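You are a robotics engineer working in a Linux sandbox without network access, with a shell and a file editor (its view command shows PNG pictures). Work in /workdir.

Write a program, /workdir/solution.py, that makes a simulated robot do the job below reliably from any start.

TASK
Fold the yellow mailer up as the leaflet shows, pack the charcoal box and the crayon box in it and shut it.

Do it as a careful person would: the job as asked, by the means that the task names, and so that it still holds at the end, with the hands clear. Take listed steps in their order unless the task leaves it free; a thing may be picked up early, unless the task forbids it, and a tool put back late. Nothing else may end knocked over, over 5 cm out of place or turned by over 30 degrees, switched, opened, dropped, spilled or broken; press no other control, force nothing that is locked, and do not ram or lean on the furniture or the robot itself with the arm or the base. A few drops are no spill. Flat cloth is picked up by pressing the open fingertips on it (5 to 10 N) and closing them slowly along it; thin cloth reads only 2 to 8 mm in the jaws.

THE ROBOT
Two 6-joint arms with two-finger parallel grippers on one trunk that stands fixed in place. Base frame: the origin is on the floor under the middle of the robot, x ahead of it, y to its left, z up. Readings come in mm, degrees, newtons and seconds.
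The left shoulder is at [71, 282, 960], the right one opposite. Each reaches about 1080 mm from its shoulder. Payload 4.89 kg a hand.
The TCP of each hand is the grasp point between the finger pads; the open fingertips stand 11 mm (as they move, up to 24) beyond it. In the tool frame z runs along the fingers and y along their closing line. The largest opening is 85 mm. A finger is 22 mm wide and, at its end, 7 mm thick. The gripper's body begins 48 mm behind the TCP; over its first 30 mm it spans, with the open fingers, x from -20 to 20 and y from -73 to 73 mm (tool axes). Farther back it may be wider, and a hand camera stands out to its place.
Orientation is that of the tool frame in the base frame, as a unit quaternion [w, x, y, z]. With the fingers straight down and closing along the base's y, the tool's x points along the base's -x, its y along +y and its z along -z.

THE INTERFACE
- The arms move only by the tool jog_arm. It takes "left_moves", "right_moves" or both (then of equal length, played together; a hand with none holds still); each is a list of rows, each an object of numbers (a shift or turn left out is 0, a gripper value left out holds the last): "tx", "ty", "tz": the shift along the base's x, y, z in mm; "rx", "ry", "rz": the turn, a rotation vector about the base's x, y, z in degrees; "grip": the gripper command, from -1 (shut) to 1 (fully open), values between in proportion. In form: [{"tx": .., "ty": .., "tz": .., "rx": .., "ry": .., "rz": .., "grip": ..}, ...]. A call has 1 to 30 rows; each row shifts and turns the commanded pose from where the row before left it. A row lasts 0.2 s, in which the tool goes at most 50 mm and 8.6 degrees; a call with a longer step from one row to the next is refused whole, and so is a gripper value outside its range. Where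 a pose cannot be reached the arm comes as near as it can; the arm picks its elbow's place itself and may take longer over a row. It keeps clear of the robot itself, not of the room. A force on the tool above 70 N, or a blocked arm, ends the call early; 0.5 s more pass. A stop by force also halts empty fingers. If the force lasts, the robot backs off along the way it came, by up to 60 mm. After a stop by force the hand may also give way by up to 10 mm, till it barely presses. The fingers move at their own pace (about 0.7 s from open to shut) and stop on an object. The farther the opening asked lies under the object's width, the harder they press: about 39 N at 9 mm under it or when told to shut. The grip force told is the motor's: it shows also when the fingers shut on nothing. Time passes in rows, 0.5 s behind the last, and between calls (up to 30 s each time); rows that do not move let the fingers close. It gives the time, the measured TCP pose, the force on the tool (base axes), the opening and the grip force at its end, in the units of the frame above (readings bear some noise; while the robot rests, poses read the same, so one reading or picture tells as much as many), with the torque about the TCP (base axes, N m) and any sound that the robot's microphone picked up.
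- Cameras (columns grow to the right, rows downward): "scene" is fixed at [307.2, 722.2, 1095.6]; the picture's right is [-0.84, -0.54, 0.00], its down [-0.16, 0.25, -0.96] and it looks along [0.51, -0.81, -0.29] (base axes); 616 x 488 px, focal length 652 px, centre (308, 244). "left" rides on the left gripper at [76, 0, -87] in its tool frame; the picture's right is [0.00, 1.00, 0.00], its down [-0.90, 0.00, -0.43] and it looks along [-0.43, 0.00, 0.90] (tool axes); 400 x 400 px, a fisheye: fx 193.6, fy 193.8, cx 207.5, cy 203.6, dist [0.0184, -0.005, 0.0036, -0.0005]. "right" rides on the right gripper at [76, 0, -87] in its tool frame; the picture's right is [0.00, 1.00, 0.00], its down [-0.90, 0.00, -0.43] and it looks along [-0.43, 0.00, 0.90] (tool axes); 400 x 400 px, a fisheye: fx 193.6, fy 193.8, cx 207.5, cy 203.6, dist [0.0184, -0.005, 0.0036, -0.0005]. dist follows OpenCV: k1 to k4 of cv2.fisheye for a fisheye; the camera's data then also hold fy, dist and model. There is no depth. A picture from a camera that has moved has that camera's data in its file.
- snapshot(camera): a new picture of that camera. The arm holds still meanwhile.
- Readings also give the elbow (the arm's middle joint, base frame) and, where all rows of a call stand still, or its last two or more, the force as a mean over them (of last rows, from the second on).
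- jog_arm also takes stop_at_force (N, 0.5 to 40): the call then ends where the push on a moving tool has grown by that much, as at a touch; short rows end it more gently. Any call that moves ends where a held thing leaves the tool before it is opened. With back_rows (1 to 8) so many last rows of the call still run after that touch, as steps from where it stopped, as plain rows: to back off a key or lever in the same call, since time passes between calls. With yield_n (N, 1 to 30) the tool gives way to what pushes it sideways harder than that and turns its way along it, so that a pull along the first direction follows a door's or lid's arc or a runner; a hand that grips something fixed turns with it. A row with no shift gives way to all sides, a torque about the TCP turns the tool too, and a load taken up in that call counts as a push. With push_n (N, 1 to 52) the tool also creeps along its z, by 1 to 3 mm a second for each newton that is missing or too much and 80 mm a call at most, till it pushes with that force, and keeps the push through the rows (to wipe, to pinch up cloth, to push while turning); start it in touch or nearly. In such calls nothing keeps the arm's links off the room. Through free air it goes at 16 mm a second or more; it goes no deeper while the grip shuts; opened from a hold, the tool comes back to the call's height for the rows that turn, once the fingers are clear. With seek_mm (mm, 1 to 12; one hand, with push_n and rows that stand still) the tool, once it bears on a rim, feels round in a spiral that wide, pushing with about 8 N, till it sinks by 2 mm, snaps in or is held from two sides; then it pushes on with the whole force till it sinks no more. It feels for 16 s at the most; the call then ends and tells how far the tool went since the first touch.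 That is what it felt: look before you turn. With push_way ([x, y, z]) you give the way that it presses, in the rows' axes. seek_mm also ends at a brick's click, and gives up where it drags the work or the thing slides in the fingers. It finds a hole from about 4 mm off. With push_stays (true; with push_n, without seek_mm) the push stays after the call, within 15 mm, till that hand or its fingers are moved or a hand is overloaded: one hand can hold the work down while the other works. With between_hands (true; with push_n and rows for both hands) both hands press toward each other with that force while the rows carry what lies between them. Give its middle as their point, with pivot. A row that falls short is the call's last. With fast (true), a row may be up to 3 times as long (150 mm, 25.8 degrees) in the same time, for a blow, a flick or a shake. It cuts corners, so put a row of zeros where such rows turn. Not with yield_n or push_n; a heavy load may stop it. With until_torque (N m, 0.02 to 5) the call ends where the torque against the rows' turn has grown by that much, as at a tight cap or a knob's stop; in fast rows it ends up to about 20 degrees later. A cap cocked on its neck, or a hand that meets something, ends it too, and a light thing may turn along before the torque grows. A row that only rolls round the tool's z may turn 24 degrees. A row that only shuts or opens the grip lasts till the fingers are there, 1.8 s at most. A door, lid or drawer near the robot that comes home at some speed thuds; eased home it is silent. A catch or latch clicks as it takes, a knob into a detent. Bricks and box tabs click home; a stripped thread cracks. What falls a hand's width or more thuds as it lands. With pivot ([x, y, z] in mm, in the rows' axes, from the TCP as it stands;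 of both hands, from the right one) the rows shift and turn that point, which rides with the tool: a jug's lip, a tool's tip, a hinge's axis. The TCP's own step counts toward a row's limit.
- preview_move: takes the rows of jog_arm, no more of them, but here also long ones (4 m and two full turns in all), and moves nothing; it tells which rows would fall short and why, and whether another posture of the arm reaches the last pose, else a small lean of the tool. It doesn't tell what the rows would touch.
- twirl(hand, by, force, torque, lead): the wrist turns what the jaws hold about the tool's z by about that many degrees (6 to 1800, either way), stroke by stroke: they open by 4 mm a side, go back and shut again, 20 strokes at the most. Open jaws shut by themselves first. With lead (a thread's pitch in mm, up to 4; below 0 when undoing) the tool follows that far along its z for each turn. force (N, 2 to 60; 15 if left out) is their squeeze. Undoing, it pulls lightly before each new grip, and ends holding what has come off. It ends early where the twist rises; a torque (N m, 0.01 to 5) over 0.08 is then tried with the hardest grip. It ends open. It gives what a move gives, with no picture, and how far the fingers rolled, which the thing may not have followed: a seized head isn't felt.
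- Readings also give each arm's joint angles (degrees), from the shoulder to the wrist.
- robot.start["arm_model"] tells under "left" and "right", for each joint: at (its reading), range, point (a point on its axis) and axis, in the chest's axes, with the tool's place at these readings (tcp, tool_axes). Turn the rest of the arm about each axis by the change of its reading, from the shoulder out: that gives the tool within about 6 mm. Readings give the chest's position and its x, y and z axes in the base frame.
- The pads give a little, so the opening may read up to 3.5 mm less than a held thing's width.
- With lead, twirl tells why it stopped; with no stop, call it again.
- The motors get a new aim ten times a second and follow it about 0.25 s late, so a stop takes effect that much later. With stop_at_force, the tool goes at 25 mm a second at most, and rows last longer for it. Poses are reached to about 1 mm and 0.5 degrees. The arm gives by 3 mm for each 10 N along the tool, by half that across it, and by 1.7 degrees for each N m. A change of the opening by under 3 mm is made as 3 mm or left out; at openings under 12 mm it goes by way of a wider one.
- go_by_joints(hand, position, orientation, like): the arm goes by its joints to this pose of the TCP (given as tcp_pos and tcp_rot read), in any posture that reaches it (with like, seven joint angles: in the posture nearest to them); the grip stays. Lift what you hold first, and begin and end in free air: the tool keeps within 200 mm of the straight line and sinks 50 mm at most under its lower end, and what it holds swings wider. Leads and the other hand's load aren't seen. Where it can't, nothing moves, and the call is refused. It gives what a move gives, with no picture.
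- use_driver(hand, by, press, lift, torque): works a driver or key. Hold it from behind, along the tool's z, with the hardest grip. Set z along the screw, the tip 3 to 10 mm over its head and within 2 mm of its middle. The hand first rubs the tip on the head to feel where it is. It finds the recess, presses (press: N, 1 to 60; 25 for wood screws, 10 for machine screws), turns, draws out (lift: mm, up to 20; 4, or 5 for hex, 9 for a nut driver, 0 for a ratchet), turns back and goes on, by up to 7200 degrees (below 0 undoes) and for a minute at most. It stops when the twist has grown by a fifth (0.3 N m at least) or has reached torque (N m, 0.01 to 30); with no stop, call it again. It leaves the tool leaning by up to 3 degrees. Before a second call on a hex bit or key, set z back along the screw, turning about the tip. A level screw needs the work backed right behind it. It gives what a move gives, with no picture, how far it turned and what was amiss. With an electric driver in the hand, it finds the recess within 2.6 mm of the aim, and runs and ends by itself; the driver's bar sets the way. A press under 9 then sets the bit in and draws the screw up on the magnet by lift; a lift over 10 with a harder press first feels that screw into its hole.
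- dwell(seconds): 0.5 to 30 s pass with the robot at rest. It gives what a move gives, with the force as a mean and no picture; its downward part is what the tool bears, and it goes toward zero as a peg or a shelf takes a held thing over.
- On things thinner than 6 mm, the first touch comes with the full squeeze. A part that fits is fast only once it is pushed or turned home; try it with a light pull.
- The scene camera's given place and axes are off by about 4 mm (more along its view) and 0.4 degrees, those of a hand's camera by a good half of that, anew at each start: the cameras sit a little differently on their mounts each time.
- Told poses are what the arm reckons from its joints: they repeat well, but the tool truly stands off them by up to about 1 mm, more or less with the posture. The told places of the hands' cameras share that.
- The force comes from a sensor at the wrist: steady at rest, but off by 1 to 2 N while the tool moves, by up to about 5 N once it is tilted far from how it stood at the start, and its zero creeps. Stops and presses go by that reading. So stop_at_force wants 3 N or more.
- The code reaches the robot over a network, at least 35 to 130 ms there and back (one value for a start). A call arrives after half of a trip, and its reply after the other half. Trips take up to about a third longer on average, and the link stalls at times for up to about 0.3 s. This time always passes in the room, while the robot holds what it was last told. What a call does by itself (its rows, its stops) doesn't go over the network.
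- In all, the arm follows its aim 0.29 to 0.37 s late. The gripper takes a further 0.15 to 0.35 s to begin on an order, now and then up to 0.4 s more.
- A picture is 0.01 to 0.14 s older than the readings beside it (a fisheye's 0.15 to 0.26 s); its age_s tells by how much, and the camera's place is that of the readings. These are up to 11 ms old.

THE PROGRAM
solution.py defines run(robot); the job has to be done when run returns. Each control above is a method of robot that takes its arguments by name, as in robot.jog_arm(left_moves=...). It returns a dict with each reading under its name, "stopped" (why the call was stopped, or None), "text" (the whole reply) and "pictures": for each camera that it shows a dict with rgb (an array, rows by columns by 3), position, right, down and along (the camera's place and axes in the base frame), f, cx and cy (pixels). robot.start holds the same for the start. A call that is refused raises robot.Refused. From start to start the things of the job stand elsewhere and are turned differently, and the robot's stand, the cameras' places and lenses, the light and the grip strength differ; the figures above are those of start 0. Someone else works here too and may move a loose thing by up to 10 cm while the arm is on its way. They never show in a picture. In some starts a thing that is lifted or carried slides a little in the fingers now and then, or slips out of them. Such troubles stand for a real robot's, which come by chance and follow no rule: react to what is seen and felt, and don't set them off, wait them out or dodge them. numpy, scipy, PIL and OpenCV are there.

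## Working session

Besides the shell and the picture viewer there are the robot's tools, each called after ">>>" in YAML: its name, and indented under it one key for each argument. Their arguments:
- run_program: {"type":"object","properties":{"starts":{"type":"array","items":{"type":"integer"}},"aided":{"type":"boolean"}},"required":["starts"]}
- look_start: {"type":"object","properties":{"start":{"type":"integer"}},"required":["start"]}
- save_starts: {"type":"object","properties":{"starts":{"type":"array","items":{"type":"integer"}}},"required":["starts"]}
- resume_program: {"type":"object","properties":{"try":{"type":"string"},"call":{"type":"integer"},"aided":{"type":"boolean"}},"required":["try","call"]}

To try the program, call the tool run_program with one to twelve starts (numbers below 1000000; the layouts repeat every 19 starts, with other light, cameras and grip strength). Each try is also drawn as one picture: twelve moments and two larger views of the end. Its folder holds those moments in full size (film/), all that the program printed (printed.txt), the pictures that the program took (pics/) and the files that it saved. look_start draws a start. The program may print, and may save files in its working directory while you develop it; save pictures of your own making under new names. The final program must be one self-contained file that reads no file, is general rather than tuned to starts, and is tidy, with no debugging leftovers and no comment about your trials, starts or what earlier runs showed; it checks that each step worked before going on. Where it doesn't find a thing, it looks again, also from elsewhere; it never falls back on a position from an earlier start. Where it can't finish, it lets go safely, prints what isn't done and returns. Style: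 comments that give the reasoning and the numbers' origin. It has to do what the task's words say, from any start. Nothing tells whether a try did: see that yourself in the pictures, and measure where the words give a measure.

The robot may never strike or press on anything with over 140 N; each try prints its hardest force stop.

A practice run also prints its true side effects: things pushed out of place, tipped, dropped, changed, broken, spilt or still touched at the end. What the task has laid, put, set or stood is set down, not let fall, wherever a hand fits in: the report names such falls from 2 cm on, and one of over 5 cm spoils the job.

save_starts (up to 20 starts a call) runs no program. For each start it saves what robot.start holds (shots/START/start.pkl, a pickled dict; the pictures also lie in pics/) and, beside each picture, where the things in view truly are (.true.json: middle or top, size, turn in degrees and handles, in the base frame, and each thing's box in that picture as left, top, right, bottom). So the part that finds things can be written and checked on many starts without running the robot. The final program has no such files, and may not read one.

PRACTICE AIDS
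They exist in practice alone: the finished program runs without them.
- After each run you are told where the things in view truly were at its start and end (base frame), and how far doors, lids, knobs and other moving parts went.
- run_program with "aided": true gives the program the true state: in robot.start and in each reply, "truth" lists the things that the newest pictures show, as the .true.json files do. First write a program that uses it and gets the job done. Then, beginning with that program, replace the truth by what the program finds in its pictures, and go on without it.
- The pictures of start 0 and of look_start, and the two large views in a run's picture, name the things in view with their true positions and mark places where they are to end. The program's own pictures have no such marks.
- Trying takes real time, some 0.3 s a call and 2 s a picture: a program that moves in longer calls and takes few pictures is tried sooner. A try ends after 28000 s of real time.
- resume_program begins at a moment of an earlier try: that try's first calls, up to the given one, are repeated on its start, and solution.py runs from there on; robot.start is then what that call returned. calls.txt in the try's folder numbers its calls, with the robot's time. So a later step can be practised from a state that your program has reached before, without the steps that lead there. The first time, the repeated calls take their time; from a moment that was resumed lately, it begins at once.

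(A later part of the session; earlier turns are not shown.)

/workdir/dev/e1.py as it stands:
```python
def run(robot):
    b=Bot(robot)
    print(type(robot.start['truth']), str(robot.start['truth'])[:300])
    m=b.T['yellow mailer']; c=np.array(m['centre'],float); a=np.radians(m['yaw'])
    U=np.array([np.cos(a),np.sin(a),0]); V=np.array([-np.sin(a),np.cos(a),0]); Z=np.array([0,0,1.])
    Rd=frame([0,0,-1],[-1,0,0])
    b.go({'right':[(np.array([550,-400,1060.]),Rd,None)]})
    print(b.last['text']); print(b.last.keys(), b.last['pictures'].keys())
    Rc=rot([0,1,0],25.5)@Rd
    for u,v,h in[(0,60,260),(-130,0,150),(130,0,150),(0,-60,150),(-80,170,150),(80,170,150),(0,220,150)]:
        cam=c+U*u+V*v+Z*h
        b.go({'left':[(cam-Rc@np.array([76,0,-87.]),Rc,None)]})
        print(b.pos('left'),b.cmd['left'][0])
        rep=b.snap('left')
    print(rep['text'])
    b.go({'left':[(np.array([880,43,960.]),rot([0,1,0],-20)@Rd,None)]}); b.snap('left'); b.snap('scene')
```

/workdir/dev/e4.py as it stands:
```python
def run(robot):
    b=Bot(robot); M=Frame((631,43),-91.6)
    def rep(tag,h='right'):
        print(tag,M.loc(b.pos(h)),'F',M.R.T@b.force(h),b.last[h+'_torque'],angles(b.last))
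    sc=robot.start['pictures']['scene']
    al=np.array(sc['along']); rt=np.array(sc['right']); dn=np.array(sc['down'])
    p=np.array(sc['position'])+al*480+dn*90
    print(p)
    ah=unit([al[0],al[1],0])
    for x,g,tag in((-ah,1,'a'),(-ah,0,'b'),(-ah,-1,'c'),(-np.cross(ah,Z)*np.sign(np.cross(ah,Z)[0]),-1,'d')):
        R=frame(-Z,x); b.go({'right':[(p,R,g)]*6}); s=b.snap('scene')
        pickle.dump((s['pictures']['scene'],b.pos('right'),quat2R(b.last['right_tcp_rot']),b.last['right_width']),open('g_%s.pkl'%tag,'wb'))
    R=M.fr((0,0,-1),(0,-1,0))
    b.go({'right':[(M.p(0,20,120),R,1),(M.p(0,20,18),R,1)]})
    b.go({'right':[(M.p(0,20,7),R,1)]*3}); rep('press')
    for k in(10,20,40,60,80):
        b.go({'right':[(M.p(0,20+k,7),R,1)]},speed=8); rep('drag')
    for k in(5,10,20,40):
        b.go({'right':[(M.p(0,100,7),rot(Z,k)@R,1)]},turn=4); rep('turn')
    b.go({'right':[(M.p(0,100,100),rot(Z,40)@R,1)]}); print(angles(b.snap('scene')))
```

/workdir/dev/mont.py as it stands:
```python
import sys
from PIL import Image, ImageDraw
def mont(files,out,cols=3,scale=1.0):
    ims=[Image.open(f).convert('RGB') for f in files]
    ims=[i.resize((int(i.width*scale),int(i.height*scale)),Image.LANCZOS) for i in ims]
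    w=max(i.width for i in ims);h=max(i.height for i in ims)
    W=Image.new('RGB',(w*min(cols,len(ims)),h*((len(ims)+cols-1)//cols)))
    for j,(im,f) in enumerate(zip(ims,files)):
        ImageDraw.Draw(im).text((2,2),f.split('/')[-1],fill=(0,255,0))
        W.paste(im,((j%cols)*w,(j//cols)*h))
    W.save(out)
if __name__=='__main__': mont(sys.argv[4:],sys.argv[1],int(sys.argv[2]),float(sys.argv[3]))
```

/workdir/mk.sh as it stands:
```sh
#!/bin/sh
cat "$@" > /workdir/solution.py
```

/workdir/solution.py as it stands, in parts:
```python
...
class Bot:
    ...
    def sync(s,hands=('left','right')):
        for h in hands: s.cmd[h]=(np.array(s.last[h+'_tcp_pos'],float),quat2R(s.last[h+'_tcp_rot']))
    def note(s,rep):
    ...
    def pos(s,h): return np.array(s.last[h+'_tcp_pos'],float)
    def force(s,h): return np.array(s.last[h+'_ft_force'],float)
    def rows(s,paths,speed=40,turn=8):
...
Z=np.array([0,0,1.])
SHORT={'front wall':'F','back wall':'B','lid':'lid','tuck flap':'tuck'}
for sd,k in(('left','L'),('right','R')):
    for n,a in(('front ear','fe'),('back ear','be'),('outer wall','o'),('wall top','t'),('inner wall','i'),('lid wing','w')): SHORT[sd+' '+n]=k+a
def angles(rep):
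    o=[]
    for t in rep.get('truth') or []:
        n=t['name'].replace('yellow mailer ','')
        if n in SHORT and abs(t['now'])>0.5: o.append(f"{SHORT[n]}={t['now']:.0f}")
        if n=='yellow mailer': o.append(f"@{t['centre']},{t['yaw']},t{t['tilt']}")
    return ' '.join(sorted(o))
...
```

View /workdir/v/m.png

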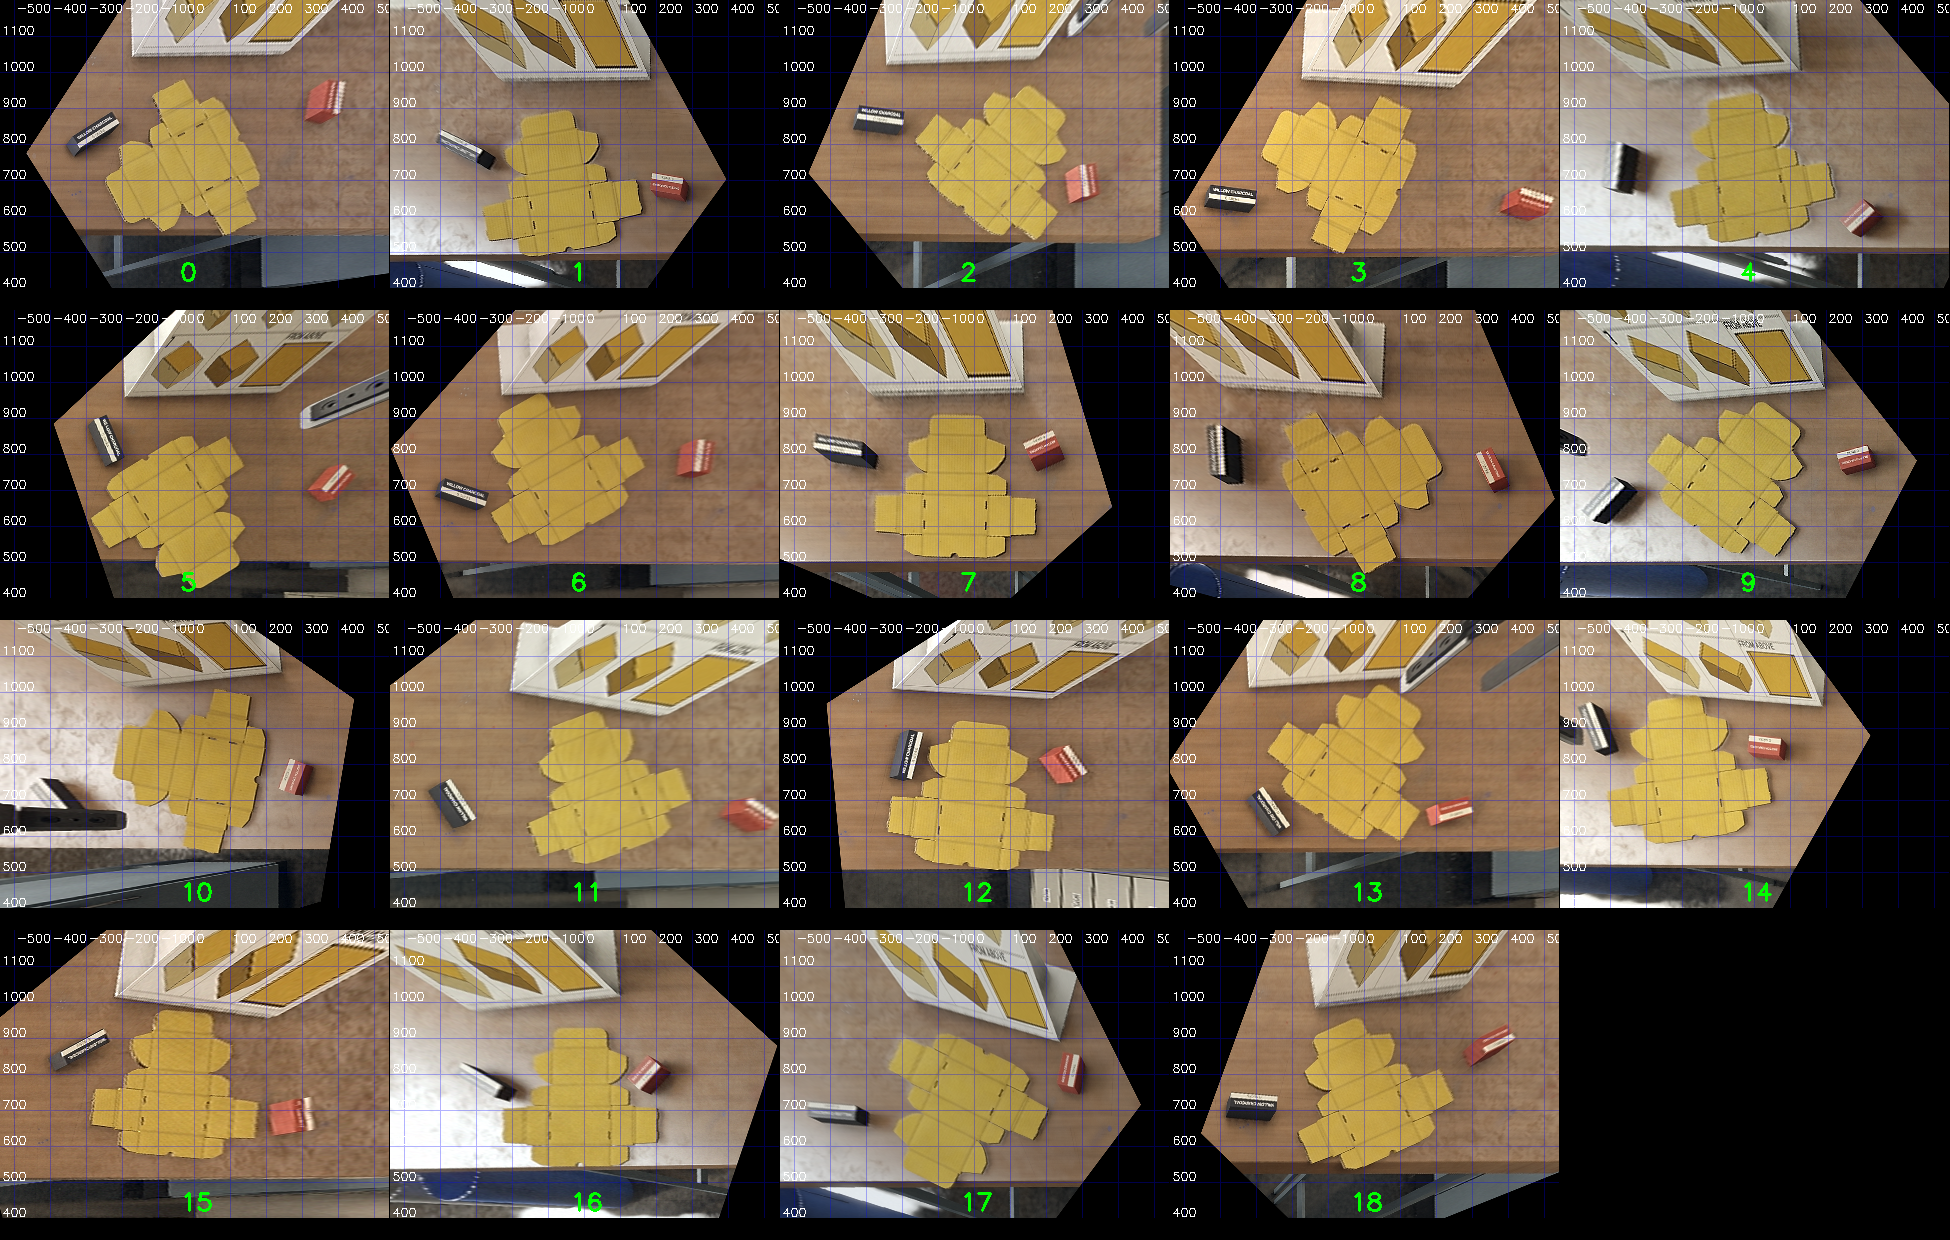

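```bash
cd /workdir
cat > dev/lib.py <<'E'
import numpy as np, cv2, pickle
from scipy.spatial.transform import Rotation as Rot
np.set_printoptions(precision=1, suppress=True, linewidth=200)
Z=np.array([0,0,1.]); TABLE=740.
HAND={1:'right',-1:'left'}
def sin(a): return np.sin(np.radians(a))
def cos(a): return np.cos(np.radians(a))
def unit(v):
    v=np.asarray(v,float); return v/np.linalg.norm(v)
def quat2R(q): return Rot.from_quat([q[1],q[2],q[3],q[0]]).as_matrix()
def rot(axis,deg): return Rot.from_rotvec(unit(axis)*np.radians(deg)).as_matrix()
def frame(z,x):
    z=unit(z); x=np.asarray(x,float); x=unit(x-z*(x@z)); return np.stack([x,np.cross(z,x),z],1)
def tip_reach(w): return np.sqrt(57**2-(w/2-5)**2)-32.4
def place(point,R,w,at=(0,0,0)):
    """pose that puts the spot `at` (tool axes, from the middle between the fingertips) on point"""
    return (np.asarray(point,float)-R@(np.asarray(at,float)+[0,0,tip_reach(w)]),R,w)
class Frame:
    def __init__(s,c,yaw):
        s.c=np.array([c[0],c[1],TABLE]); s.yaw=yaw; s.R=rot(Z,yaw); s.U,s.V=s.R[:,0],s.R[:,1]
    def p(s,u,v,h): return s.c+s.R@np.array([u,v,h],float)
    def d(s,u,v,h): return s.R@np.array([u,v,h],float)
    def loc(s,P): return s.R.T@(np.asarray(P,float)-s.c)
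    def fr(s,z,x): return frame(s.d(*z),s.d(*x))
SHORT={'front wall':'F','back wall':'B','lid':'lid','tuck flap':'tuck'}
for sd,k in(('left','L'),('right','R')):
    for n,a in(('front ear','fe'),('back ear','be'),('outer wall','o'),('wall top','t'),('inner wall','i'),('lid wing','w')): SHORT[sd+' '+n]=k+a
def angles(rep,only=None):
    o=[]
    for t in rep.get('truth') or []:
        n=t['name'].replace('yellow mailer ','')
        if n in SHORT and abs(t['now'])>1.5 and (only is None or SHORT[n] in only.split()): o.append(f"{SHORT[n]}={t['now']:.0f}")
        if n=='yellow mailer': o.append("@%d,%d,%d"%(*t['centre'][:2],t['yaw'])+(f",t{t['tilt']}" if t['tilt'] else ''))
    return ' '.join(sorted(o))
class Bot:
    def __init__(s,robot):
        s.r=robot; s.last=robot.start; s.cmd={}; s.T={}; s.n=0
        s.sync(); s.note(robot.start)
    def sync(s,hands=('left','right')):
        for h in hands: s.cmd[h]=(s.pos(h),quat2R(s.last[h+'_tcp_rot']),s.cmd[h][2] if h in s.cmd else min(85,s.last[h+'_width']))
    def note(s,rep):
        for t in rep.get('truth') or []: s.T[t['name'].replace('yellow mailer ','')]=dict(t,t=rep.get('t'))
    def pos(s,h): return np.array(s.last[h+'_tcp_pos'],float)
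    def force(s,h): return np.array(s.last[h+'_ft_force'],float)
    def go(s,speed=40,turn=8,rest=0,opts={},**paths):
        cur={h:s.cmd[h] for h in paths}; out={h:[] for h in paths}
        for i in range(len(next(iter(paths.values())))):
            k=1
            for h in paths:
                p,R,w=paths[h][i]
                k=max(k,np.linalg.norm(p-cur[h][0])/speed,np.degrees(Rot.from_matrix(R@cur[h][1].T).magnitude())/turn,abs(w-cur[h][2])/20)
            k=int(np.ceil(k))
            for h in paths:
                p,R,w=paths[h][i]
                d=(p-cur[h][0])/k; r=np.degrees(Rot.from_matrix(R@cur[h][1].T).as_rotvec())/k
                for j in range(k):
                    row=dict(zip(('tx','ty','tz','rx','ry','rz'),map(float,(*d,*r))))
                    if w!=cur[h][2]: row['grip']=float(np.clip((cur[h][2]+(w-cur[h][2])*(j+1)/k)/42.5-1,-1,1))
                    out[h].append(row)
                cur[h]=(p,R,w)
        for h in out: out[h]+=[{'tx':0.}]*rest
        for i in range(0,len(out[h]),30):
            s.last=s.r.jog_arm(**{h+'_moves':out[h][i:i+30] for h in out},**opts); s.note(s.last); s.n+=1
            if s.last['stopped']:
                print('STOP',s.n,s.last['stopped'][:150]); s.cmd.update(cur); s.sync(list(paths)); return False
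        s.cmd.update(cur)
        for h in paths:
            e=np.linalg.norm(s.pos(h)-cur[h][0]); a=np.degrees(Rot.from_matrix(quat2R(s.last[h+'_tcp_rot'])@cur[h][1].T).magnitude())
            if e>4+np.linalg.norm(s.force(h))*.45 or a>4: print('SHORT',s.n,h,'%.0f mm %.0f deg'%(e,a),[l for l in s.last['text'].split('\n') if ': [' not in l and 'width' not in l and 'finger_f' not in l][1:])
        return True
    def move(s,h,path,**kw): return s.go(**{h:path},**kw)
    def shift(s,h,d,**kw):
        p,R,w=s.cmd[h]; return s.move(h,[(p+d,R,w)],**kw)
    def snap(s,c):
        rep=s.r.snapshot(camera=c); s.note(rep); s.n+=1; s.last=rep; return rep
    def press(s,h,way,force,stiff=2.6,most=25):
        gone=0
        for _ in range(8):
            lack=force+s.force(h)@way
            if abs(lack)<max(1,.12*force): return True
            step=min(lack/stiff,most-gone); gone+=step
            s.shift(h,way*step,rest=2,speed=8)
        return False
    def log(s,tag,h=None,only=None):
        print(s.n,tag,*(('F',s.M.R.T@s.force(h)) if h else ()),angles(s.last,only))
    def truth_frame(s):
        m=s.T['yellow mailer']; s.M=Frame(m['centre'],m['yaw']); return s.M
E
cat > dev/fold.py <<'E'
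def clear(b,*hands,h=190):
    """back out along the fingers, then up"""
    paths={}
    for k in hands:
        p,R,w=b.cmd[k]; q=p+Z*12; r=q-R[:,2]*40
        paths[k]=[(q,R,w),(r,R,w),(np.r_[r[:2],max(r[2],TABLE+h)],R,w)]
    b.go(**paths)
def hold(b,s,u,v,tilt,slim=True,force=30):
    M=b.M; h=HAND[s]
    z=(-s*sin(tilt),0,-cos(tilt))
    R=M.fr(z,(-s,0,0) if slim else (0,-1,0))
    at=(-10,0,0) if slim else (0,-6*np.sign(R[2,1]),0)
    b.move(h,[place(M.p(u,v,130),R,0,at),place(M.p(u,v,8),R,0,at)])
    b.move(h,[place(M.p(u,v,-3),R,0,at)],speed=6,rest=2)
    b.press(h,-Z,force)
def pad_pose(point,out,side,tilt,w=85):
    """pad A's tip edge on point; A is the finger on the `out` side, the hand leans outward by tilt"""
    R=frame(-out*sin(tilt)-Z*cos(tilt),side)
    return place(point,R,w,(0,np.sign(R[:,1]@out)*w/2,0))
def lift_edge(b,h,hinge,out,length,side,push=8,upto=45):
    P=lambda r,hh,tilt=6:pad_pose(hinge+out*r+Z*hh,out,side,tilt)
    b.move(h,[P(length+7,130),P(length+7,8)])
    b.move(h,[P(length+7,0)],rest=2,speed=4)
    b.press(h,-Z,2,most=4)
    b.shift(h,-out*9,speed=4,rest=2)
    b.press(h,-out,push+1,stiff=2.4,most=8); b.log('edge',h,'')
    p=b.cmd[h][0]-P(0,0)[0]; r=p@out; h0=p[2]; print('   r,h0',r.round(1),h0.round(1))
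    b.move(h,[P(r*cos(a),h0+1+r*sin(a)) for a in np.arange(3,upto+1,3)],speed=5)
    b.log('lifted',h)
    b.move(h,[P(r*cos(upto)+12,r*sin(upto)+8),P(length+14,r*sin(upto),20),P(length+12,6,45)])
    b.log('let go')
def back_wall(b):
    M=b.M
    hold(b,-1,-10,176,35)
    hinge=M.p(79.8,176,0)
    lift_edge(b,'right',hinge,M.U,48.7,-M.V,push=7)
    b.move('right',[pad_pose(hinge+M.U*38*cos(a)+Z*(1.5+38*sin(a)),M.U,-M.V,45) for a in (7,15,30,45,60,75,85)],speed=8); b.log('wing','right')
    b.shift('right',M.U*60+Z*20); b.log('wing free')
    clear(b,'left','right',h=150)
    hold(b,-1,-66,-36,52)
    R=M.fr((-.72,-.2,-.66),(-1,0,0))
    def T(u,t,a,off=12):
        return place(M.p(u,54+t*cos(a)+off*sin(a),1.5+t*sin(a)-off*cos(a)),R,0)
    b.move('right',[place(M.p(160,170,100),R,0),place(M.p(150,170,11),R,0),place(M.p(110,170,11),R,0)]); b.log('under','right')
    b.snap('scene')
    b.move('right',[T(105,116,15),T(90,110,30),T(70,100,40)],speed=10); b.log('40','right')
    b.move('right',[T(62,90,55),T(55,75,70),T(40,55,85)],speed=10); b.log('85','right')
    b.snap('scene')
    b.move('right',[T(10,50,90,8)]+[T(10,50,a,8) for a in(100,110,120,130,138)],speed=8,rest=2); b.log('138','right')
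    b.snap('scene')
    b.r.dwell(seconds=20); b.n+=1
    b.move('right',[T(10,50,a,8) for a in(120,100,80)]+[T(60,50,60,25)],speed=12); b.log('free','right')
    b.shift('right',M.U*150+Z*20)
    clear(b,'left','right')
    b.snap('scene'); b.log('end')
def front_wall(b):
    M=b.M
    hold(b,-1,-25,22,30,slim=False)
    hinge=M.p(40,-54,0)
    lift_edge(b,'right',hinge,-M.V,60,M.U,push=9,upto=39)
    T=lambda a,r=47:pad_pose(hinge-M.V*(r*cos(a)+1.5*sin(a))+Z*(1.5+r*sin(a)-1.5*cos(a)),-M.V,M.U,45)
    b.move('right',[T(7,52)]+[T(a) for a in np.arange(20,141,10)],speed=8,rest=2); b.log('140','right')
    b.snap('scene')
    b.move('right',[T(a) for a in(120,100,80,60,40)],speed=12); b.log('free')
    clear(b,'right')
    b.snap('scene'); b.log('end')
E
cat > dev/m.py <<'E'
def run(robot):
    b=Bot(robot); b.truth_frame(); b.M=Frame((631,43),-91.6)
    back_wall(b); b.truth_frame()
    front_wall(b)
E
./mk.sh dev/lib.py dev/fold.py dev/m.py
cat > dev/last.sh <<'E'
#!/bin/sh
# montage of the last run's own pictures: last.sh camera cols scale [sed range]
d=$(ls -d /workdir/runs/*/ | tail -1)
python3 /workdir/dev/mont.py /workdir/v/m.png ${2:-3} ${3:-0.8} $(ls $d/pics/*${1:-scene}.png | grep -v /000_ | sed -n "${4:-1,\$}p")
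E
chmod +x dev/last.sh
```

```text
(no output)
```

>>> run_program:
  starts: [7]
  aided: true

```text
start 7: the program ran to its end; ended at 121 s after 51 calls; force stops 0; side effects: kit box is still touched; picture: runs/009_start7/film.png
truly, at the start (base frame, mm): yellow mailer middle [631.0, 43.0, 741.0], turned -92.0 degrees; charcoal box middle [793.0, 324.0, 748.0], turned -100.0 degrees; yellow mailer inside top [635.0, 43.0, 743.0], turned -92.0 degrees; crayon box middle [793.0, -208.0, 748.0], turned 114.0 degrees; yellow mailer right inner wall middle [626.0, -146.0, 741.0], turned to 0.0 degrees (shut 90.0, open 0.0); yellow mailer right front ear middle [545.0, -66.0, 741.0], turned to -0.0 degrees (shut 90.0, open 0.0); yellow mailer right wall top middle [627.0, -113.0, 741.0], turned to 0.0 degrees (shut 90.0, open 0.0); yellow mailer right outer wall middle [628.0, -79.0, 741.0], turned to -0.0 degrees (shut 90.0, open 0.0); yellow mailer left inner wall middle [636.0, 231.0, 741.0], turned to 0.0 degrees (shut 90.0, open 0.0); yellow mailer right back ear middle [711.0, -71.0, 741.0], turned to 0.0 degrees (shut 90.0, open 0.0); yellow mailer left wall top middle [635.0, 198.0, 741.0], turned to 0.0 degrees (shut 90.0, open 0.0); yellow mailer front wall middle [547.0, 45.0, 741.0], turned to 0.0 degrees (shut 90.0, open 0.0); yellow mailer left outer wall middle [634.0, 164.0, 741.0], turned to -0.0 degrees (shut 90.0, open 0.0); yellow mailer left back ear middle [717.0, 152.0, 741.0], turned to 0.0 degrees (shut 90.0, open 0.0); yellow mailer back wall middle [716.0, 41.0, 741.0], turned to -0.0 degrees (shut 90.0, open 0.0); yellow mailer left lid wing middle [801.0, 140.0, 741.0], turned to 0.0 degrees (shut 90.0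, open 0.0)
truly, at the end (base frame, mm): yellow mailer middle [633.0, 44.0, 741.0], turned -91.0 degrees; charcoal box middle [793.0, 324.0, 748.0], turned -100.0 degrees; yellow mailer inside top [637.0, 44.0, 743.0], turned -91.0 degrees; crayon box middle [793.0, -208.0, 748.0], turned 114.0 degrees; yellow mailer back wall middle [717.0, 42.0, 742.0], turned to 0.1 degrees (shut 90.0, open 0.0); yellow mailer left outer wall middle [635.0, 165.0, 742.0], turned to 0.0 degrees (shut 90.0, open 0.0); yellow mailer left back ear middle [718.0, 153.0, 742.0], turned to 0.0 degrees (shut 90.0, open 0.0); yellow mailer front wall middle [548.0, 46.0, 742.0], turned to 0.0 degrees (shut 90.0, open 0.0); yellow mailer left wall top middle [636.0, 199.0, 742.0], turned to -0.0 degrees (shut 90.0, open 0.0); yellow mailer left front ear middle [552.0, 157.0, 742.0], turned to 0.0 degrees (shut 90.0, open 0.0); yellow mailer lid middle [800.0, 40.0, 742.0], turned to -0.2 degrees (shut 90.0, open 0.0); yellow mailer right outer wall middle [630.0, -77.0, 742.0], turned to 0.0 degrees (shut 90.0, open 0.0); yellow mailer right back ear middle [713.0, -69.0, 742.0], turned to 0.0 degrees (shut 90.0, open 0.0); yellow mailer left inner wall middle [636.0, 233.0, 742.0], turned to -0.0 degrees (shut 90.0, open 0.0); yellow mailer left lid wing middle [802.0, 142.0, 742.0], turned to 0.1 degrees (shut 90.0, open 0.0); yellow mailer right front ear middle [547.0, -65.0, 742.0], turned to 0.0 degrees (shut 90.0, open 0.0)
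truly, parts that move: yellow mailer right inner wall turns from 90 (shut) to 0 (open) degrees: 0 at the start, 0 to 0 on the way, -0 at the end; yellow mailer right front ear turns from 90 (shut) to 0 (open) degrees: -0 at the start, -0 to -0 on the way, 0 at the end; yellow mailer right wall top turns from 90 (shut) to 0 (open) degrees: 0 at the start, 0 to 0 on the way, -0 at the end; yellow mailer right outer wall turns from 90 (shut) to 0 (open) degrees: -0 at the start, -0 to -0 on the way, 0 at the end; yellow mailer left inner wall turns from 90 (shut) to 0 (open) degrees: 0 at the start, 0 to 0 on the way, -0 at the end; yellow mailer right back ear turns from 90 (shut) to 0 (open) degrees: 0 at the start, 0 to 0 on the way, 0 at the end; yellow mailer left wall top turns from 90 (shut) to 0 (open) degrees: 0 at the start, 0 to 0 on the way, -0 at the end; yellow mailer front wall turns from 90 (shut) to 0 (open) degrees: 0 at the start, 0 to 0 on the way, 0 at the end
8 edge F [ 7.1 -0.3  2. ] @631,43,-92
   r,h0 47.4 0.0
9 lifted F [6.3 2.4 3. ] @631,43,-92 Rw=44
10 let go @631,43,-92 Rw=18
11 wing F [2.2 1.  0.3] @631,43,-92 Rw=85
12 wing free @631,43,-92 Rw=40
17 under F [1.1 0.6 0.7] @631,44,-91 Rw=41
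19 40 F [0.5 0.4 0.7] @632,44,-91 Rw=46
20 85 F [0.7 0.6 1.4] @632,44,-91 Rw=46
22 138 F [0.5 0.3 1.2] @632,44,-91
25 free F [0.4 0.2 1.3] @632,44,-91 Rw=46
28 end @632,44,-91 Rw=46
SHORT 33 right 235 mm 106 deg ['right hand out of reach, approached as far as the arm can: row 9 (row 9: joint 6 at its end (1 is at the shoulder); short by 9.0 mm and 5.0 degrees)']
SHORT 34 right 235 mm 106 deg []
SHORT 35 right 235 mm 106 deg []
SHORT 36 right 235 mm 106 deg []
SHORT 37 right 235 mm 106 deg []
SHORT 38 right 235 mm 106 deg []
SHORT 39 right 235 mm 106 deg []
SHORT 40 right 235 mm 106 deg []
SHORT 41 right 235 mm 106 deg []
SHORT 42 right 235 mm 106 deg []
SHORT 43 right 235 mm 106 deg []
43 edge F [-0.5 -0.   1.8] @632,44,-91
   r,h0 50.0 0.0
SHORT 44 right 236 mm 106 deg []
44 lifted F [-0.5  0.1  0.8] @632,44,-91
SHORT 45 right 235 mm 106 deg []
45 let go @632,44,-91
SHORT 47 right 236 mm 106 deg []
47 140 F [-2.  -0.6  2.8] @632,44,-91
SHORT 49 right 236 mm 106 deg []
49 free @633,44,-91
SHORT 50 right 235 mm 106 deg []
51 end @633,44,-91
```

```bash
cd /workdir; python3 - <<'E'
s=open('dev/lib.py').read()
s=s.replace("class Frame:","""DOWN=frame(-Z,(-1,0,0))
def lean_and_roll(R):
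    ax=np.cross(-Z,R[:,2]); n=np.linalg.norm(ax)
    lean=ax/max(n,1e-9)*np.arctan2(n,-R[2,2])
    roll=(Rot.from_rotvec(-lean).as_matrix()@R@DOWN.T)
    return np.r_[lean,np.arctan2(roll[1,0],roll[0,0])]
def between(a,c):
    \"\"\"poses from a to c that never roll the camera through the far side, where the last joint ends\"\"\"
    ka,kc=lean_and_roll(a[1]),lean_and_roll(c[1]); n=int(np.degrees(np.linalg.norm(kc-ka))/7.5)+1; out=[]
    for f in np.arange(1,n+1)/n:
        k=ka+(kc-ka)*f
        out.append((a[0]+(c[0]-a[0])*f,Rot.from_rotvec(k[:3]).as_matrix()@rot(Z,np.degrees(k[3]))@DOWN,c[2] if f>.999 else a[2]+(c[2]-a[2])*f))
    return out
class Frame:""")
s=s.replace("    def shift(s,","    def travel(s,h,path,**kw): return s.move(h,between(s.cmd[h],path[0])+path[1:],**kw)\n    def shift(s,")
s=s.replace("""][1:])
""","""][1:]); assert e<30
""")
open('dev/lib.py','w').write(s)
s=open('dev/fold.py').read()
s=s.replace("b.move(h,[place(M.p(u,v,130)","b.travel(h,[place(M.p(u,v,130)").replace("b.move(h,[P(length+7,130)","b.travel(h,[P(length+7,130)")
a=s.index("    b.move('right',[pad_pose(hinge+M.U*38"); e=s.index("    R=M.fr((-.72")
s=s[:a]+"""    W=lambda r,a,w,tilt=40:pad_pose(hinge+M.U*(r*cos(a)+1.5*sin(a))+Z*(1.5+r*sin(a)-1.5*cos(a)),M.U,-M.V,tilt,w)
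    b.move('right',[W(40,9,85,45),W(38,20,70),W(34,35,55),W(28,50,40),W(16,50,40),W(16,50,20),W(16,50,3)],speed=8,rest=2)
    p,R,w=b.cmd['right']; b.move('right',[(p,R,0)],rest=2); b.log('pinched %.1f'%b.last['right_width'],'right')
    clear(b,'left',h=100)
    hold(b,-1,-66,-36,52)
    axis=M.p(0,54,1.5)
    b.move('right',[(axis+rot(M.U,a)@(p-axis),rot(M.U,a)@R,0) for a in range(4,57,4)],speed=8); b.log('raised','right')
    b.snap('scene')
    p,R,w=b.cmd['right']; b.move('right',[(p,R,25)],rest=2); b.move('right',[(p-R[:,2]*50,R,25),(p+M.U*100,R,0)]); b.log('let go')
"""+s[e:]
a=s.index("    b.move('right',[place(M.p(160"); e=s.index("    b.move('right',[T(62")
s=s[:a]+"""    b.travel('right',[place(M.p(190,165,60),R,0),place(M.p(150,165,11),R,0),place(M.p(66,160,11),R,0)]); b.log('under','right')
    b.snap('scene')
    b.move('right',[T(62,105,25),T(62,100,40)],speed=10); b.log('40','right')
"""+s[e:]
open('dev/fold.py','w').write(s)
E
./mk.sh dev/lib.py dev/fold.py dev/m.py
```

```text
(no output)
```

>>> run_program:
  starts: [7]
  aided: true

```text
start 7: the program ran to its end; ended at 144 s after 57 calls; force stops 0; side effects: kit box is still touched; picture: runs/010_start7/film.png
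truly, at the start (base frame, mm): yellow mailer middle [631.0, 43.0, 741.0], turned -92.0 degrees; charcoal box middle [793.0, 324.0, 748.0], turned -100.0 degrees; yellow mailer inside top [635.0, 43.0, 743.0], turned -92.0 degrees; crayon box middle [793.0, -208.0, 748.0], turned 114.0 degrees; yellow mailer right inner wall middle [626.0, -146.0, 741.0], turned to 0.0 degrees (shut 90.0, open 0.0); yellow mailer right front ear middle [545.0, -66.0, 741.0], turned to -0.0 degrees (shut 90.0, open 0.0); yellow mailer right wall top middle [627.0, -113.0, 741.0], turned to 0.0 degrees (shut 90.0, open 0.0); yellow mailer right outer wall middle [628.0, -79.0, 741.0], turned to -0.0 degrees (shut 90.0, open 0.0); yellow mailer left inner wall middle [636.0, 231.0, 741.0], turned to 0.0 degrees (shut 90.0, open 0.0); yellow mailer right back ear middle [711.0, -71.0, 741.0], turned to 0.0 degrees (shut 90.0, open 0.0); yellow mailer left wall top middle [635.0, 198.0, 741.0], turned to 0.0 degrees (shut 90.0, open 0.0); yellow mailer front wall middle [547.0, 45.0, 741.0], turned to 0.0 degrees (shut 90.0, open 0.0); yellow mailer left outer wall middle [634.0, 164.0, 741.0], turned to -0.0 degrees (shut 90.0, open 0.0); yellow mailer left back ear middle [717.0, 152.0, 741.0], turned to 0.0 degrees (shut 90.0, open 0.0); yellow mailer back wall middle [716.0, 41.0, 741.0], turned to -0.0 degrees (shut 90.0, open 0.0); yellow mailer left lid wing middle [801.0, 140.0, 741.0], turned to 0.0 degrees (shut 90.0, open 0.0)
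truly, at the end (base frame, mm): yellow mailer middle [640.0, 54.0, 741.0], turned -86.0 degrees; charcoal box middle [793.0, 324.0, 748.0], turned -100.0 degrees; yellow mailer inside top [644.0, 54.0, 743.0], turned -86.0 degrees; crayon box middle [793.0, -208.0, 748.0], turned 114.0 degrees; yellow mailer back wall middle [699.0, 58.0, 772.0], turned to 80.6 degrees (shut 90.0, open 0.0); yellow mailer left back ear middle [698.0, 168.0, 769.0], turned to -18.2 degrees (shut 90.0, open 0.0); yellow mailer left outer wall middle [631.0, 175.0, 742.0], turned to 0.1 degrees (shut 90.0, open 0.0); yellow mailer lid middle [726.0, 60.0, 849.0], turned to -15.9 degrees (shut 90.0, open 0.0); yellow mailer front wall middle [556.0, 48.0, 742.0], turned to 1.2 degrees (shut 90.0, open 0.0); yellow mailer left wall top middle [629.0, 209.0, 742.0], turned to -0.0 degrees (shut 90.0, open 0.0); yellow mailer left lid wing middle [729.0, 160.0, 845.0], turned to -28.6 degrees (shut 90.0, open 0.0); yellow mailer left front ear middle [549.0, 159.0, 743.0], turned to 1.3 degrees (shut 90.0, open 0.0); yellow mailer right back ear middle [710.0, -52.0, 770.0], turned to -8.1 degrees (shut 90.0, open 0.0); yellow mailer right outer wall middle [649.0, -67.0, 742.0], turned to 0.1 degrees (shut 90.0, open 0.0); yellow mailer left inner wall middle [627.0, 242.0, 742.0], turned to -0.0 degrees (shut 90.0, open 0.0); yellow mailer right lid wing middle [723.0, -39.0, 854.0], turned to 30.2 degrees (shut 90.0, open 0.0)
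truly, parts that move: yellow mailer right inner wall turns from 90 (shut) to 0 (open) degrees: 0 at the start, 0 to 0.9 on the way, 0.9 at the end; yellow mailer right front ear turns from 90 (shut) to 0 (open) degrees: -0 at the start, -0 to -0 on the way, 0 at the end; yellow mailer right wall top turns from 90 (shut) to 0 (open) degrees: 0 at the start, 0 to 2.7 on the way, 0.7 at the end; yellow mailer right outer wall turns from 90 (shut) to 0 (open) degrees: -0 at the start, -3.6 to 0.1 on the way, 0.1 at the end; yellow mailer left inner wall turns from 90 (shut) to 0 (open) degrees: 0 at the start, 0 to 0 on the way, -0 at the end; yellow mailer right back ear turns from 90 (shut) to 0 (open) degrees: 0 at the start, -19.8 to 10.3 on the way, -8.1 at the end; yellow mailer left wall top turns from 90 (shut) to 0 (open) degrees: 0 at the start, 0 to 0 on the way, -0 at the end; yellow mailer front wall turns from 90 (shut) to 0 (open) degrees: 0 at the start, 0 to 1.3 on the way, 1.2 at the end
14 edge F [7.  0.3 2.4] @631,43,-92
   r,h0 47.3 0.0
15 lifted F [6.7 0.4 4. ] @631,43,-92 Rw=43
16 let go @631,43,-92 Rw=17
18 pinched 2.9 F [0.8 2.3 1.2] @631,43,-92 Rw=50
23 raised F [-0.7  0.4 -0.2] @632,43,-91 B=54 Rw=50 lid=4
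26 let go @632,43,-91 B=16 Rw=30
28 under F [3.9 1.1 1.1] @638,47,-87 B=16 Rw=47
30 40 F [ 2.7  3.4 -2.5] @644,51,-83,t1 B=48 Rw=39 lid=-4
31 85 F [24.  13.9 13.9] @650,64,-75,t1 B=116 Lbe=-27 Lw=-22 Rbe=10 Ro=-4 Rt=3 Rw=57 lid=-35
33 138 F [ 4.9 10.4  6.6] @638,55,-86 B=142 Lbe=-29 Lw=-51 Rbe=-16 Rw=30 lid=-16
36 free F [0.3 0.8 0.8] @638,54,-87 B=82 Lbe=-18 Rbe=-8 Rw=30 lid=-15
39 end @638,54,-87 B=82 Lbe=-18 Lw=-29 Rw=30 lid=-15
49 edge F [-0.4 -8.9  3.5] @639,54,-86
   r,h0 52.6 0.0
50 lifted F [-0.2  0.   0.4] @640,54,-86 B=81 Lbe=-18 Lw=-29 Rbe=-8 lid=-16
51 let go @640,54,-86 B=81 Lbe=-18 Lw=-29 Rbe=-8 lid=-16
53 140 F [-2.  -0.5  1.7] @640,54,-86 B=81 Lbe=-18 Lw=-29 Rbe=-8 Rw=30 lid=-16
55 free @640,54,-86 B=81 Lbe=-18 Lw=-29 Rbe=-8 lid=-16
57 end @640,54,-86 B=81 Lbe=-18 Lw=-29 Rbe=-8 Rw=30 lid=-16
```

```bash
cd /workdir; dev/last.sh scene 3 0.9 1,6
```

```text
(no output)
```

View /workdir/v/m.png

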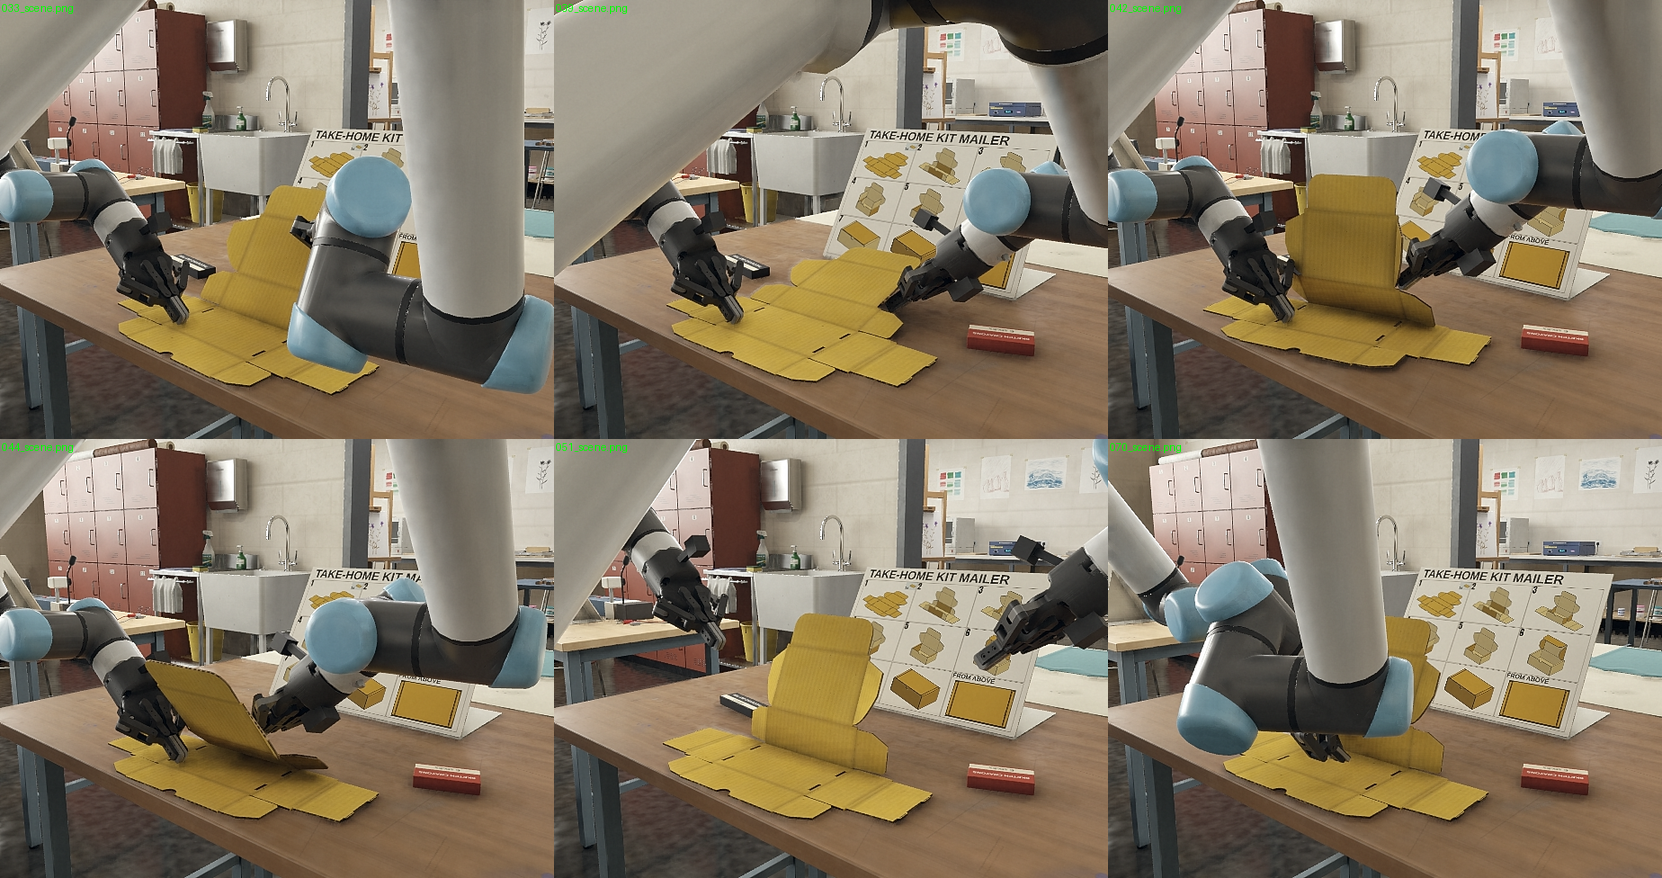

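```bash
cd /workdir; python3 - <<'E'
s=open('dev/fold.py').read()
a=s.index("    p,R,w=b.cmd['right']; b.move('right',[(p,R,0)],rest=2)"); e=s.index("def front_wall")
s=s[:a]+"""    p,R,w=b.cmd['right']; b.move('right',[(p,R,0)],rest=2); b.log('pinched %.1f'%b.last['right_width'],'right')
    clear(b,'left',h=100)
    Rh=M.fr((0,sin(48),-cos(48)),(0,-1,0))
    b.travel('left',[place(M.p(0,-40,100),Rh,85,(10,0,0)),place(M.p(0,-40,8),Rh,85,(10,0,0))])
    b.move('left',[place(M.p(0,-40,-3),Rh,85,(10,0,0))],speed=6,rest=2); b.press('left',-Z,32); b.log('hold','left')
    axis=M.p(0,54,1.5)
    b.move('right',[(axis+rot(M.U,a)@(p-axis),rot(M.U,a)@R,0) for a in range(4,89,4)],speed=10); b.log('raised','right')
    b.snap('scene')
    p,R,w=b.cmd['right']; b.move('right',[(p,R,25)],rest=2); b.move('right',[(p-R[:,2]*50,R,25),(p+M.U*130,R,0)]); b.log('let go')
    R=M.fr((-.78,-.45,-.43),(0,-.8,.6))
    def T(a,u=55,t=50,off=12):
        return place(M.p(u,54+t*cos(a)+off*sin(a),1.5+t*sin(a)-off*cos(a)),R,0)
    b.travel('right',[place(M.p(200,130,90),R,0),place(M.p(170,130,19),R,0),place(M.p(55,130,19),R,0)]); b.log('under','right')
    b.snap('scene')
    b.move('right',[T(a) for a in (35,45,60,75,90)],speed=10); b.log('90','right')
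    b.move('right',[T(a) for a in(100,110,120,130,138)],speed=8,rest=2); b.log('138','right')
    b.snap('scene')
    b.r.dwell(seconds=10); b.n+=1
    b.move('right',[T(a) for a in(120,100,80,60)]+[T(50,170)],speed=15); b.log('free','right')
    clear(b,'left','right')
    b.snap('scene'); b.log('end')
"""+s[e:]
s=s.replace("""    b.move('right',[W(40,9,85,45),W(38,20,70),W(34,35,55),W(28,50,40),W(16,50,40),W(16,50,20),W(16,50,3)],speed=8,rest=2)
""","""    n=-M.U*sin(50)+Z*cos(50); piv=W(18,50,0)[0]+W(18,50,0)[1][:,2]*24
    def S(pose):
        Q=rot(n,15); return (piv+Q@(pose[0]-piv),Q@pose[1],pose[2])
    b.move('right',[W(40,9,85,45),W(38,20,70),W(34,35,55),W(28,50,40),S(W(18,50,40)),S(W(18,50,20)),S(W(18,50,3))],speed=8,rest=2)
""")
open('dev/fold.py','w').write(s)
E
./mk.sh dev/lib.py dev/fold.py dev/m.py
```

```text
(no output)
```

>>> run_program:
  starts: [7]
  aided: true

```text
start 7: the program ran to its end; ended at 144 s after 67 calls; force stops 0; side effects: kit box is still touched; picture: runs/011_start7/film.png
truly, at the start (base frame, mm): yellow mailer middle [631.0, 43.0, 741.0], turned -92.0 degrees; charcoal box middle [793.0, 324.0, 748.0], turned -100.0 degrees; yellow mailer inside top [635.0, 43.0, 743.0], turned -92.0 degrees; crayon box middle [793.0, -208.0, 748.0], turned 114.0 degrees; yellow mailer right inner wall middle [626.0, -146.0, 741.0], turned to 0.0 degrees (shut 90.0, open 0.0); yellow mailer right front ear middle [545.0, -66.0, 741.0], turned to -0.0 degrees (shut 90.0, open 0.0); yellow mailer right wall top middle [627.0, -113.0, 741.0], turned to 0.0 degrees (shut 90.0, open 0.0); yellow mailer right outer wall middle [628.0, -79.0, 741.0], turned to -0.0 degrees (shut 90.0, open 0.0); yellow mailer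 left inner wall middle [636.0, 231.0, 741.0], turned to 0.0 degrees (shut 90.0, open 0.0); yellow mailer right back ear middle [711.0, -71.0, 741.0], turned to 0.0 degrees (shut 90.0, open 0.0); yellow mailer left wall top middle [635.0, 198.0, 741.0], turned to 0.0 degrees (shut 90.0, open 0.0); yellow mailer front wall middle [547.0, 45.0, 741.0], turned to 0.0 degrees (shut 90.0, open 0.0); yellow mailer left outer wall middle [634.0, 164.0, 741.0], turned to -0.0 degrees (shut 90.0, open 0.0); yellow mailer left back ear middle [717.0, 152.0, 741.0], turned to 0.0 degrees (shut 90.0, open 0.0); yellow mailer back wall middle [716.0, 41.0, 741.0], turned to -0.0 degrees (shut 90.0, open 0.0); yellow mailer left lid wing middle [801.0, 140.0, 741.0], turned to 0.0 degrees (shut 90.0, open 0.0)
truly, at the end (base frame, mm): yellow mailer middle [631.0, 43.0, 741.0], turned -92.0 degrees; charcoal box middle [793.0, 324.0, 748.0], turned -100.0 degrees; yellow mailer inside top [635.0, 43.0, 743.0], turned -92.0 degrees; crayon box middle [767.0, -89.0, 748.0], turned 114.0 degrees; yellow mailer back wall middle [693.0, 41.0, 771.0], turned to 74.8 degrees (shut 90.0, open 0.0); yellow mailer left back ear middle [696.0, 152.0, 770.0], turned to -0.0 degrees (shut 90.0, open 0.0); yellow mailer left outer wall middle [634.0, 164.0, 742.0], turned to 0.1 degrees (shut 90.0, open 0.0); yellow mailer lid middle [714.0, 41.0, 851.0], turned to 0.6 degrees (shut 90.0, open 0.0); yellow mailer front wall middle [547.0, 45.0, 741.0], turned to 0.0 degrees (shut 90.0, open 0.0); yellow mailer left wall top middle [635.0, 198.0, 742.0], turned to -0.0 degrees (shut 90.0, open 0.0); yellow mailer left lid wing middle [717.0, 142.0, 851.0], turned to 0.0 degrees (shut 90.0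, open 0.0); yellow mailer left front ear middle [551.0, 156.0, 742.0], turned to 0.0 degrees (shut 90.0, open 0.0); yellow mailer right back ear middle [690.0, -70.0, 770.0], turned to -0.0 degrees (shut 90.0, open 0.0); yellow mailer right outer wall middle [628.0, -79.0, 742.0], turned to 0.1 degrees (shut 90.0, open 0.0); yellow mailer left inner wall middle [636.0, 231.0, 742.0], turned to -0.0 degrees (shut 90.0, open 0.0); yellow mailer right lid wing middle [701.0, -58.0, 854.0], turned to 30.5 degrees (shut 90.0, open 0.0)
truly, parts that move: yellow mailer right inner wall turns from 90 (shut) to 0 (open) degrees: 0 at the start, 0 to 0 on the way, -0 at the end; yellow mailer right front ear turns from 90 (shut) to 0 (open) degrees: -0 at the start, -0 to -0 on the way, 0 at the end; yellow mailer right wall top turns from 90 (shut) to 0 (open) degrees: 0 at the start, 0 to 0 on the way, -0 at the end; yellow mailer right outer wall turns from 90 (shut) to 0 (open) degrees: -0 at the start, -0 to 0.2 on the way, 0.1 at the end; yellow mailer left inner wall turns from 90 (shut) to 0 (open) degrees: 0 at the start, 0 to 0 on the way, -0 at the end; yellow mailer right back ear turns from 90 (shut) to 0 (open) degrees: 0 at the start, 0 to 0 on the way, -0 at the end; yellow mailer left wall top turns from 90 (shut) to 0 (open) degrees: 0 at the start, 0 to 0 on the way, -0 at the end; yellow mailer front wall turns from 90 (shut) to 0 (open) degrees: 0 at the start, 0 to 1.3 on the way, 0 at the end
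14 edge F [7.  0.3 2.4] @631,43,-92
   r,h0 47.3 0.0
15 lifted F [6.7 0.4 4. ] @631,43,-92 Rw=43
16 let go @631,43,-92 Rw=17
18 pinched 3.3 F [1.  2.7 1. ] @631,43,-91 Rw=49
22 hold F [-3.6  0.3 29.1] @631,43,-91 Rw=49
23 raised F [-0.2  2.2  0.3] @631,43,-91 B=86 Rw=51 lid=4
26 let go @632,43,-91 B=34 Rw=30
28 under F [ 6.8  1.2 13.8] @632,43,-91 B=37 Rw=30
30 90 F [ 0.7  3.4 -0.5] @632,43,-91 B=91 Rw=30
31 138 F [1.1 3.5 2.2] @632,43,-91 B=133 Rw=30
34 free F [0.9 0.7 1. ] @632,43,-92 B=76 Rw=30
36 end @630,43,-92 B=76 Rw=30
59 edge F [ -0.6 -11.1   1. ] @631,43,-92
   r,h0 59.7 -4.0
60 lifted F [-0.3 -0.6 -0.1] @631,43,-92 B=75
61 let go @631,43,-92 B=75
63 140 F [-1.7 -1.2  2.1] @631,43,-92 B=75 Rw=30
65 free @631,43,-92 B=75
67 end @631,43,-92 B=75 Rw=30
```

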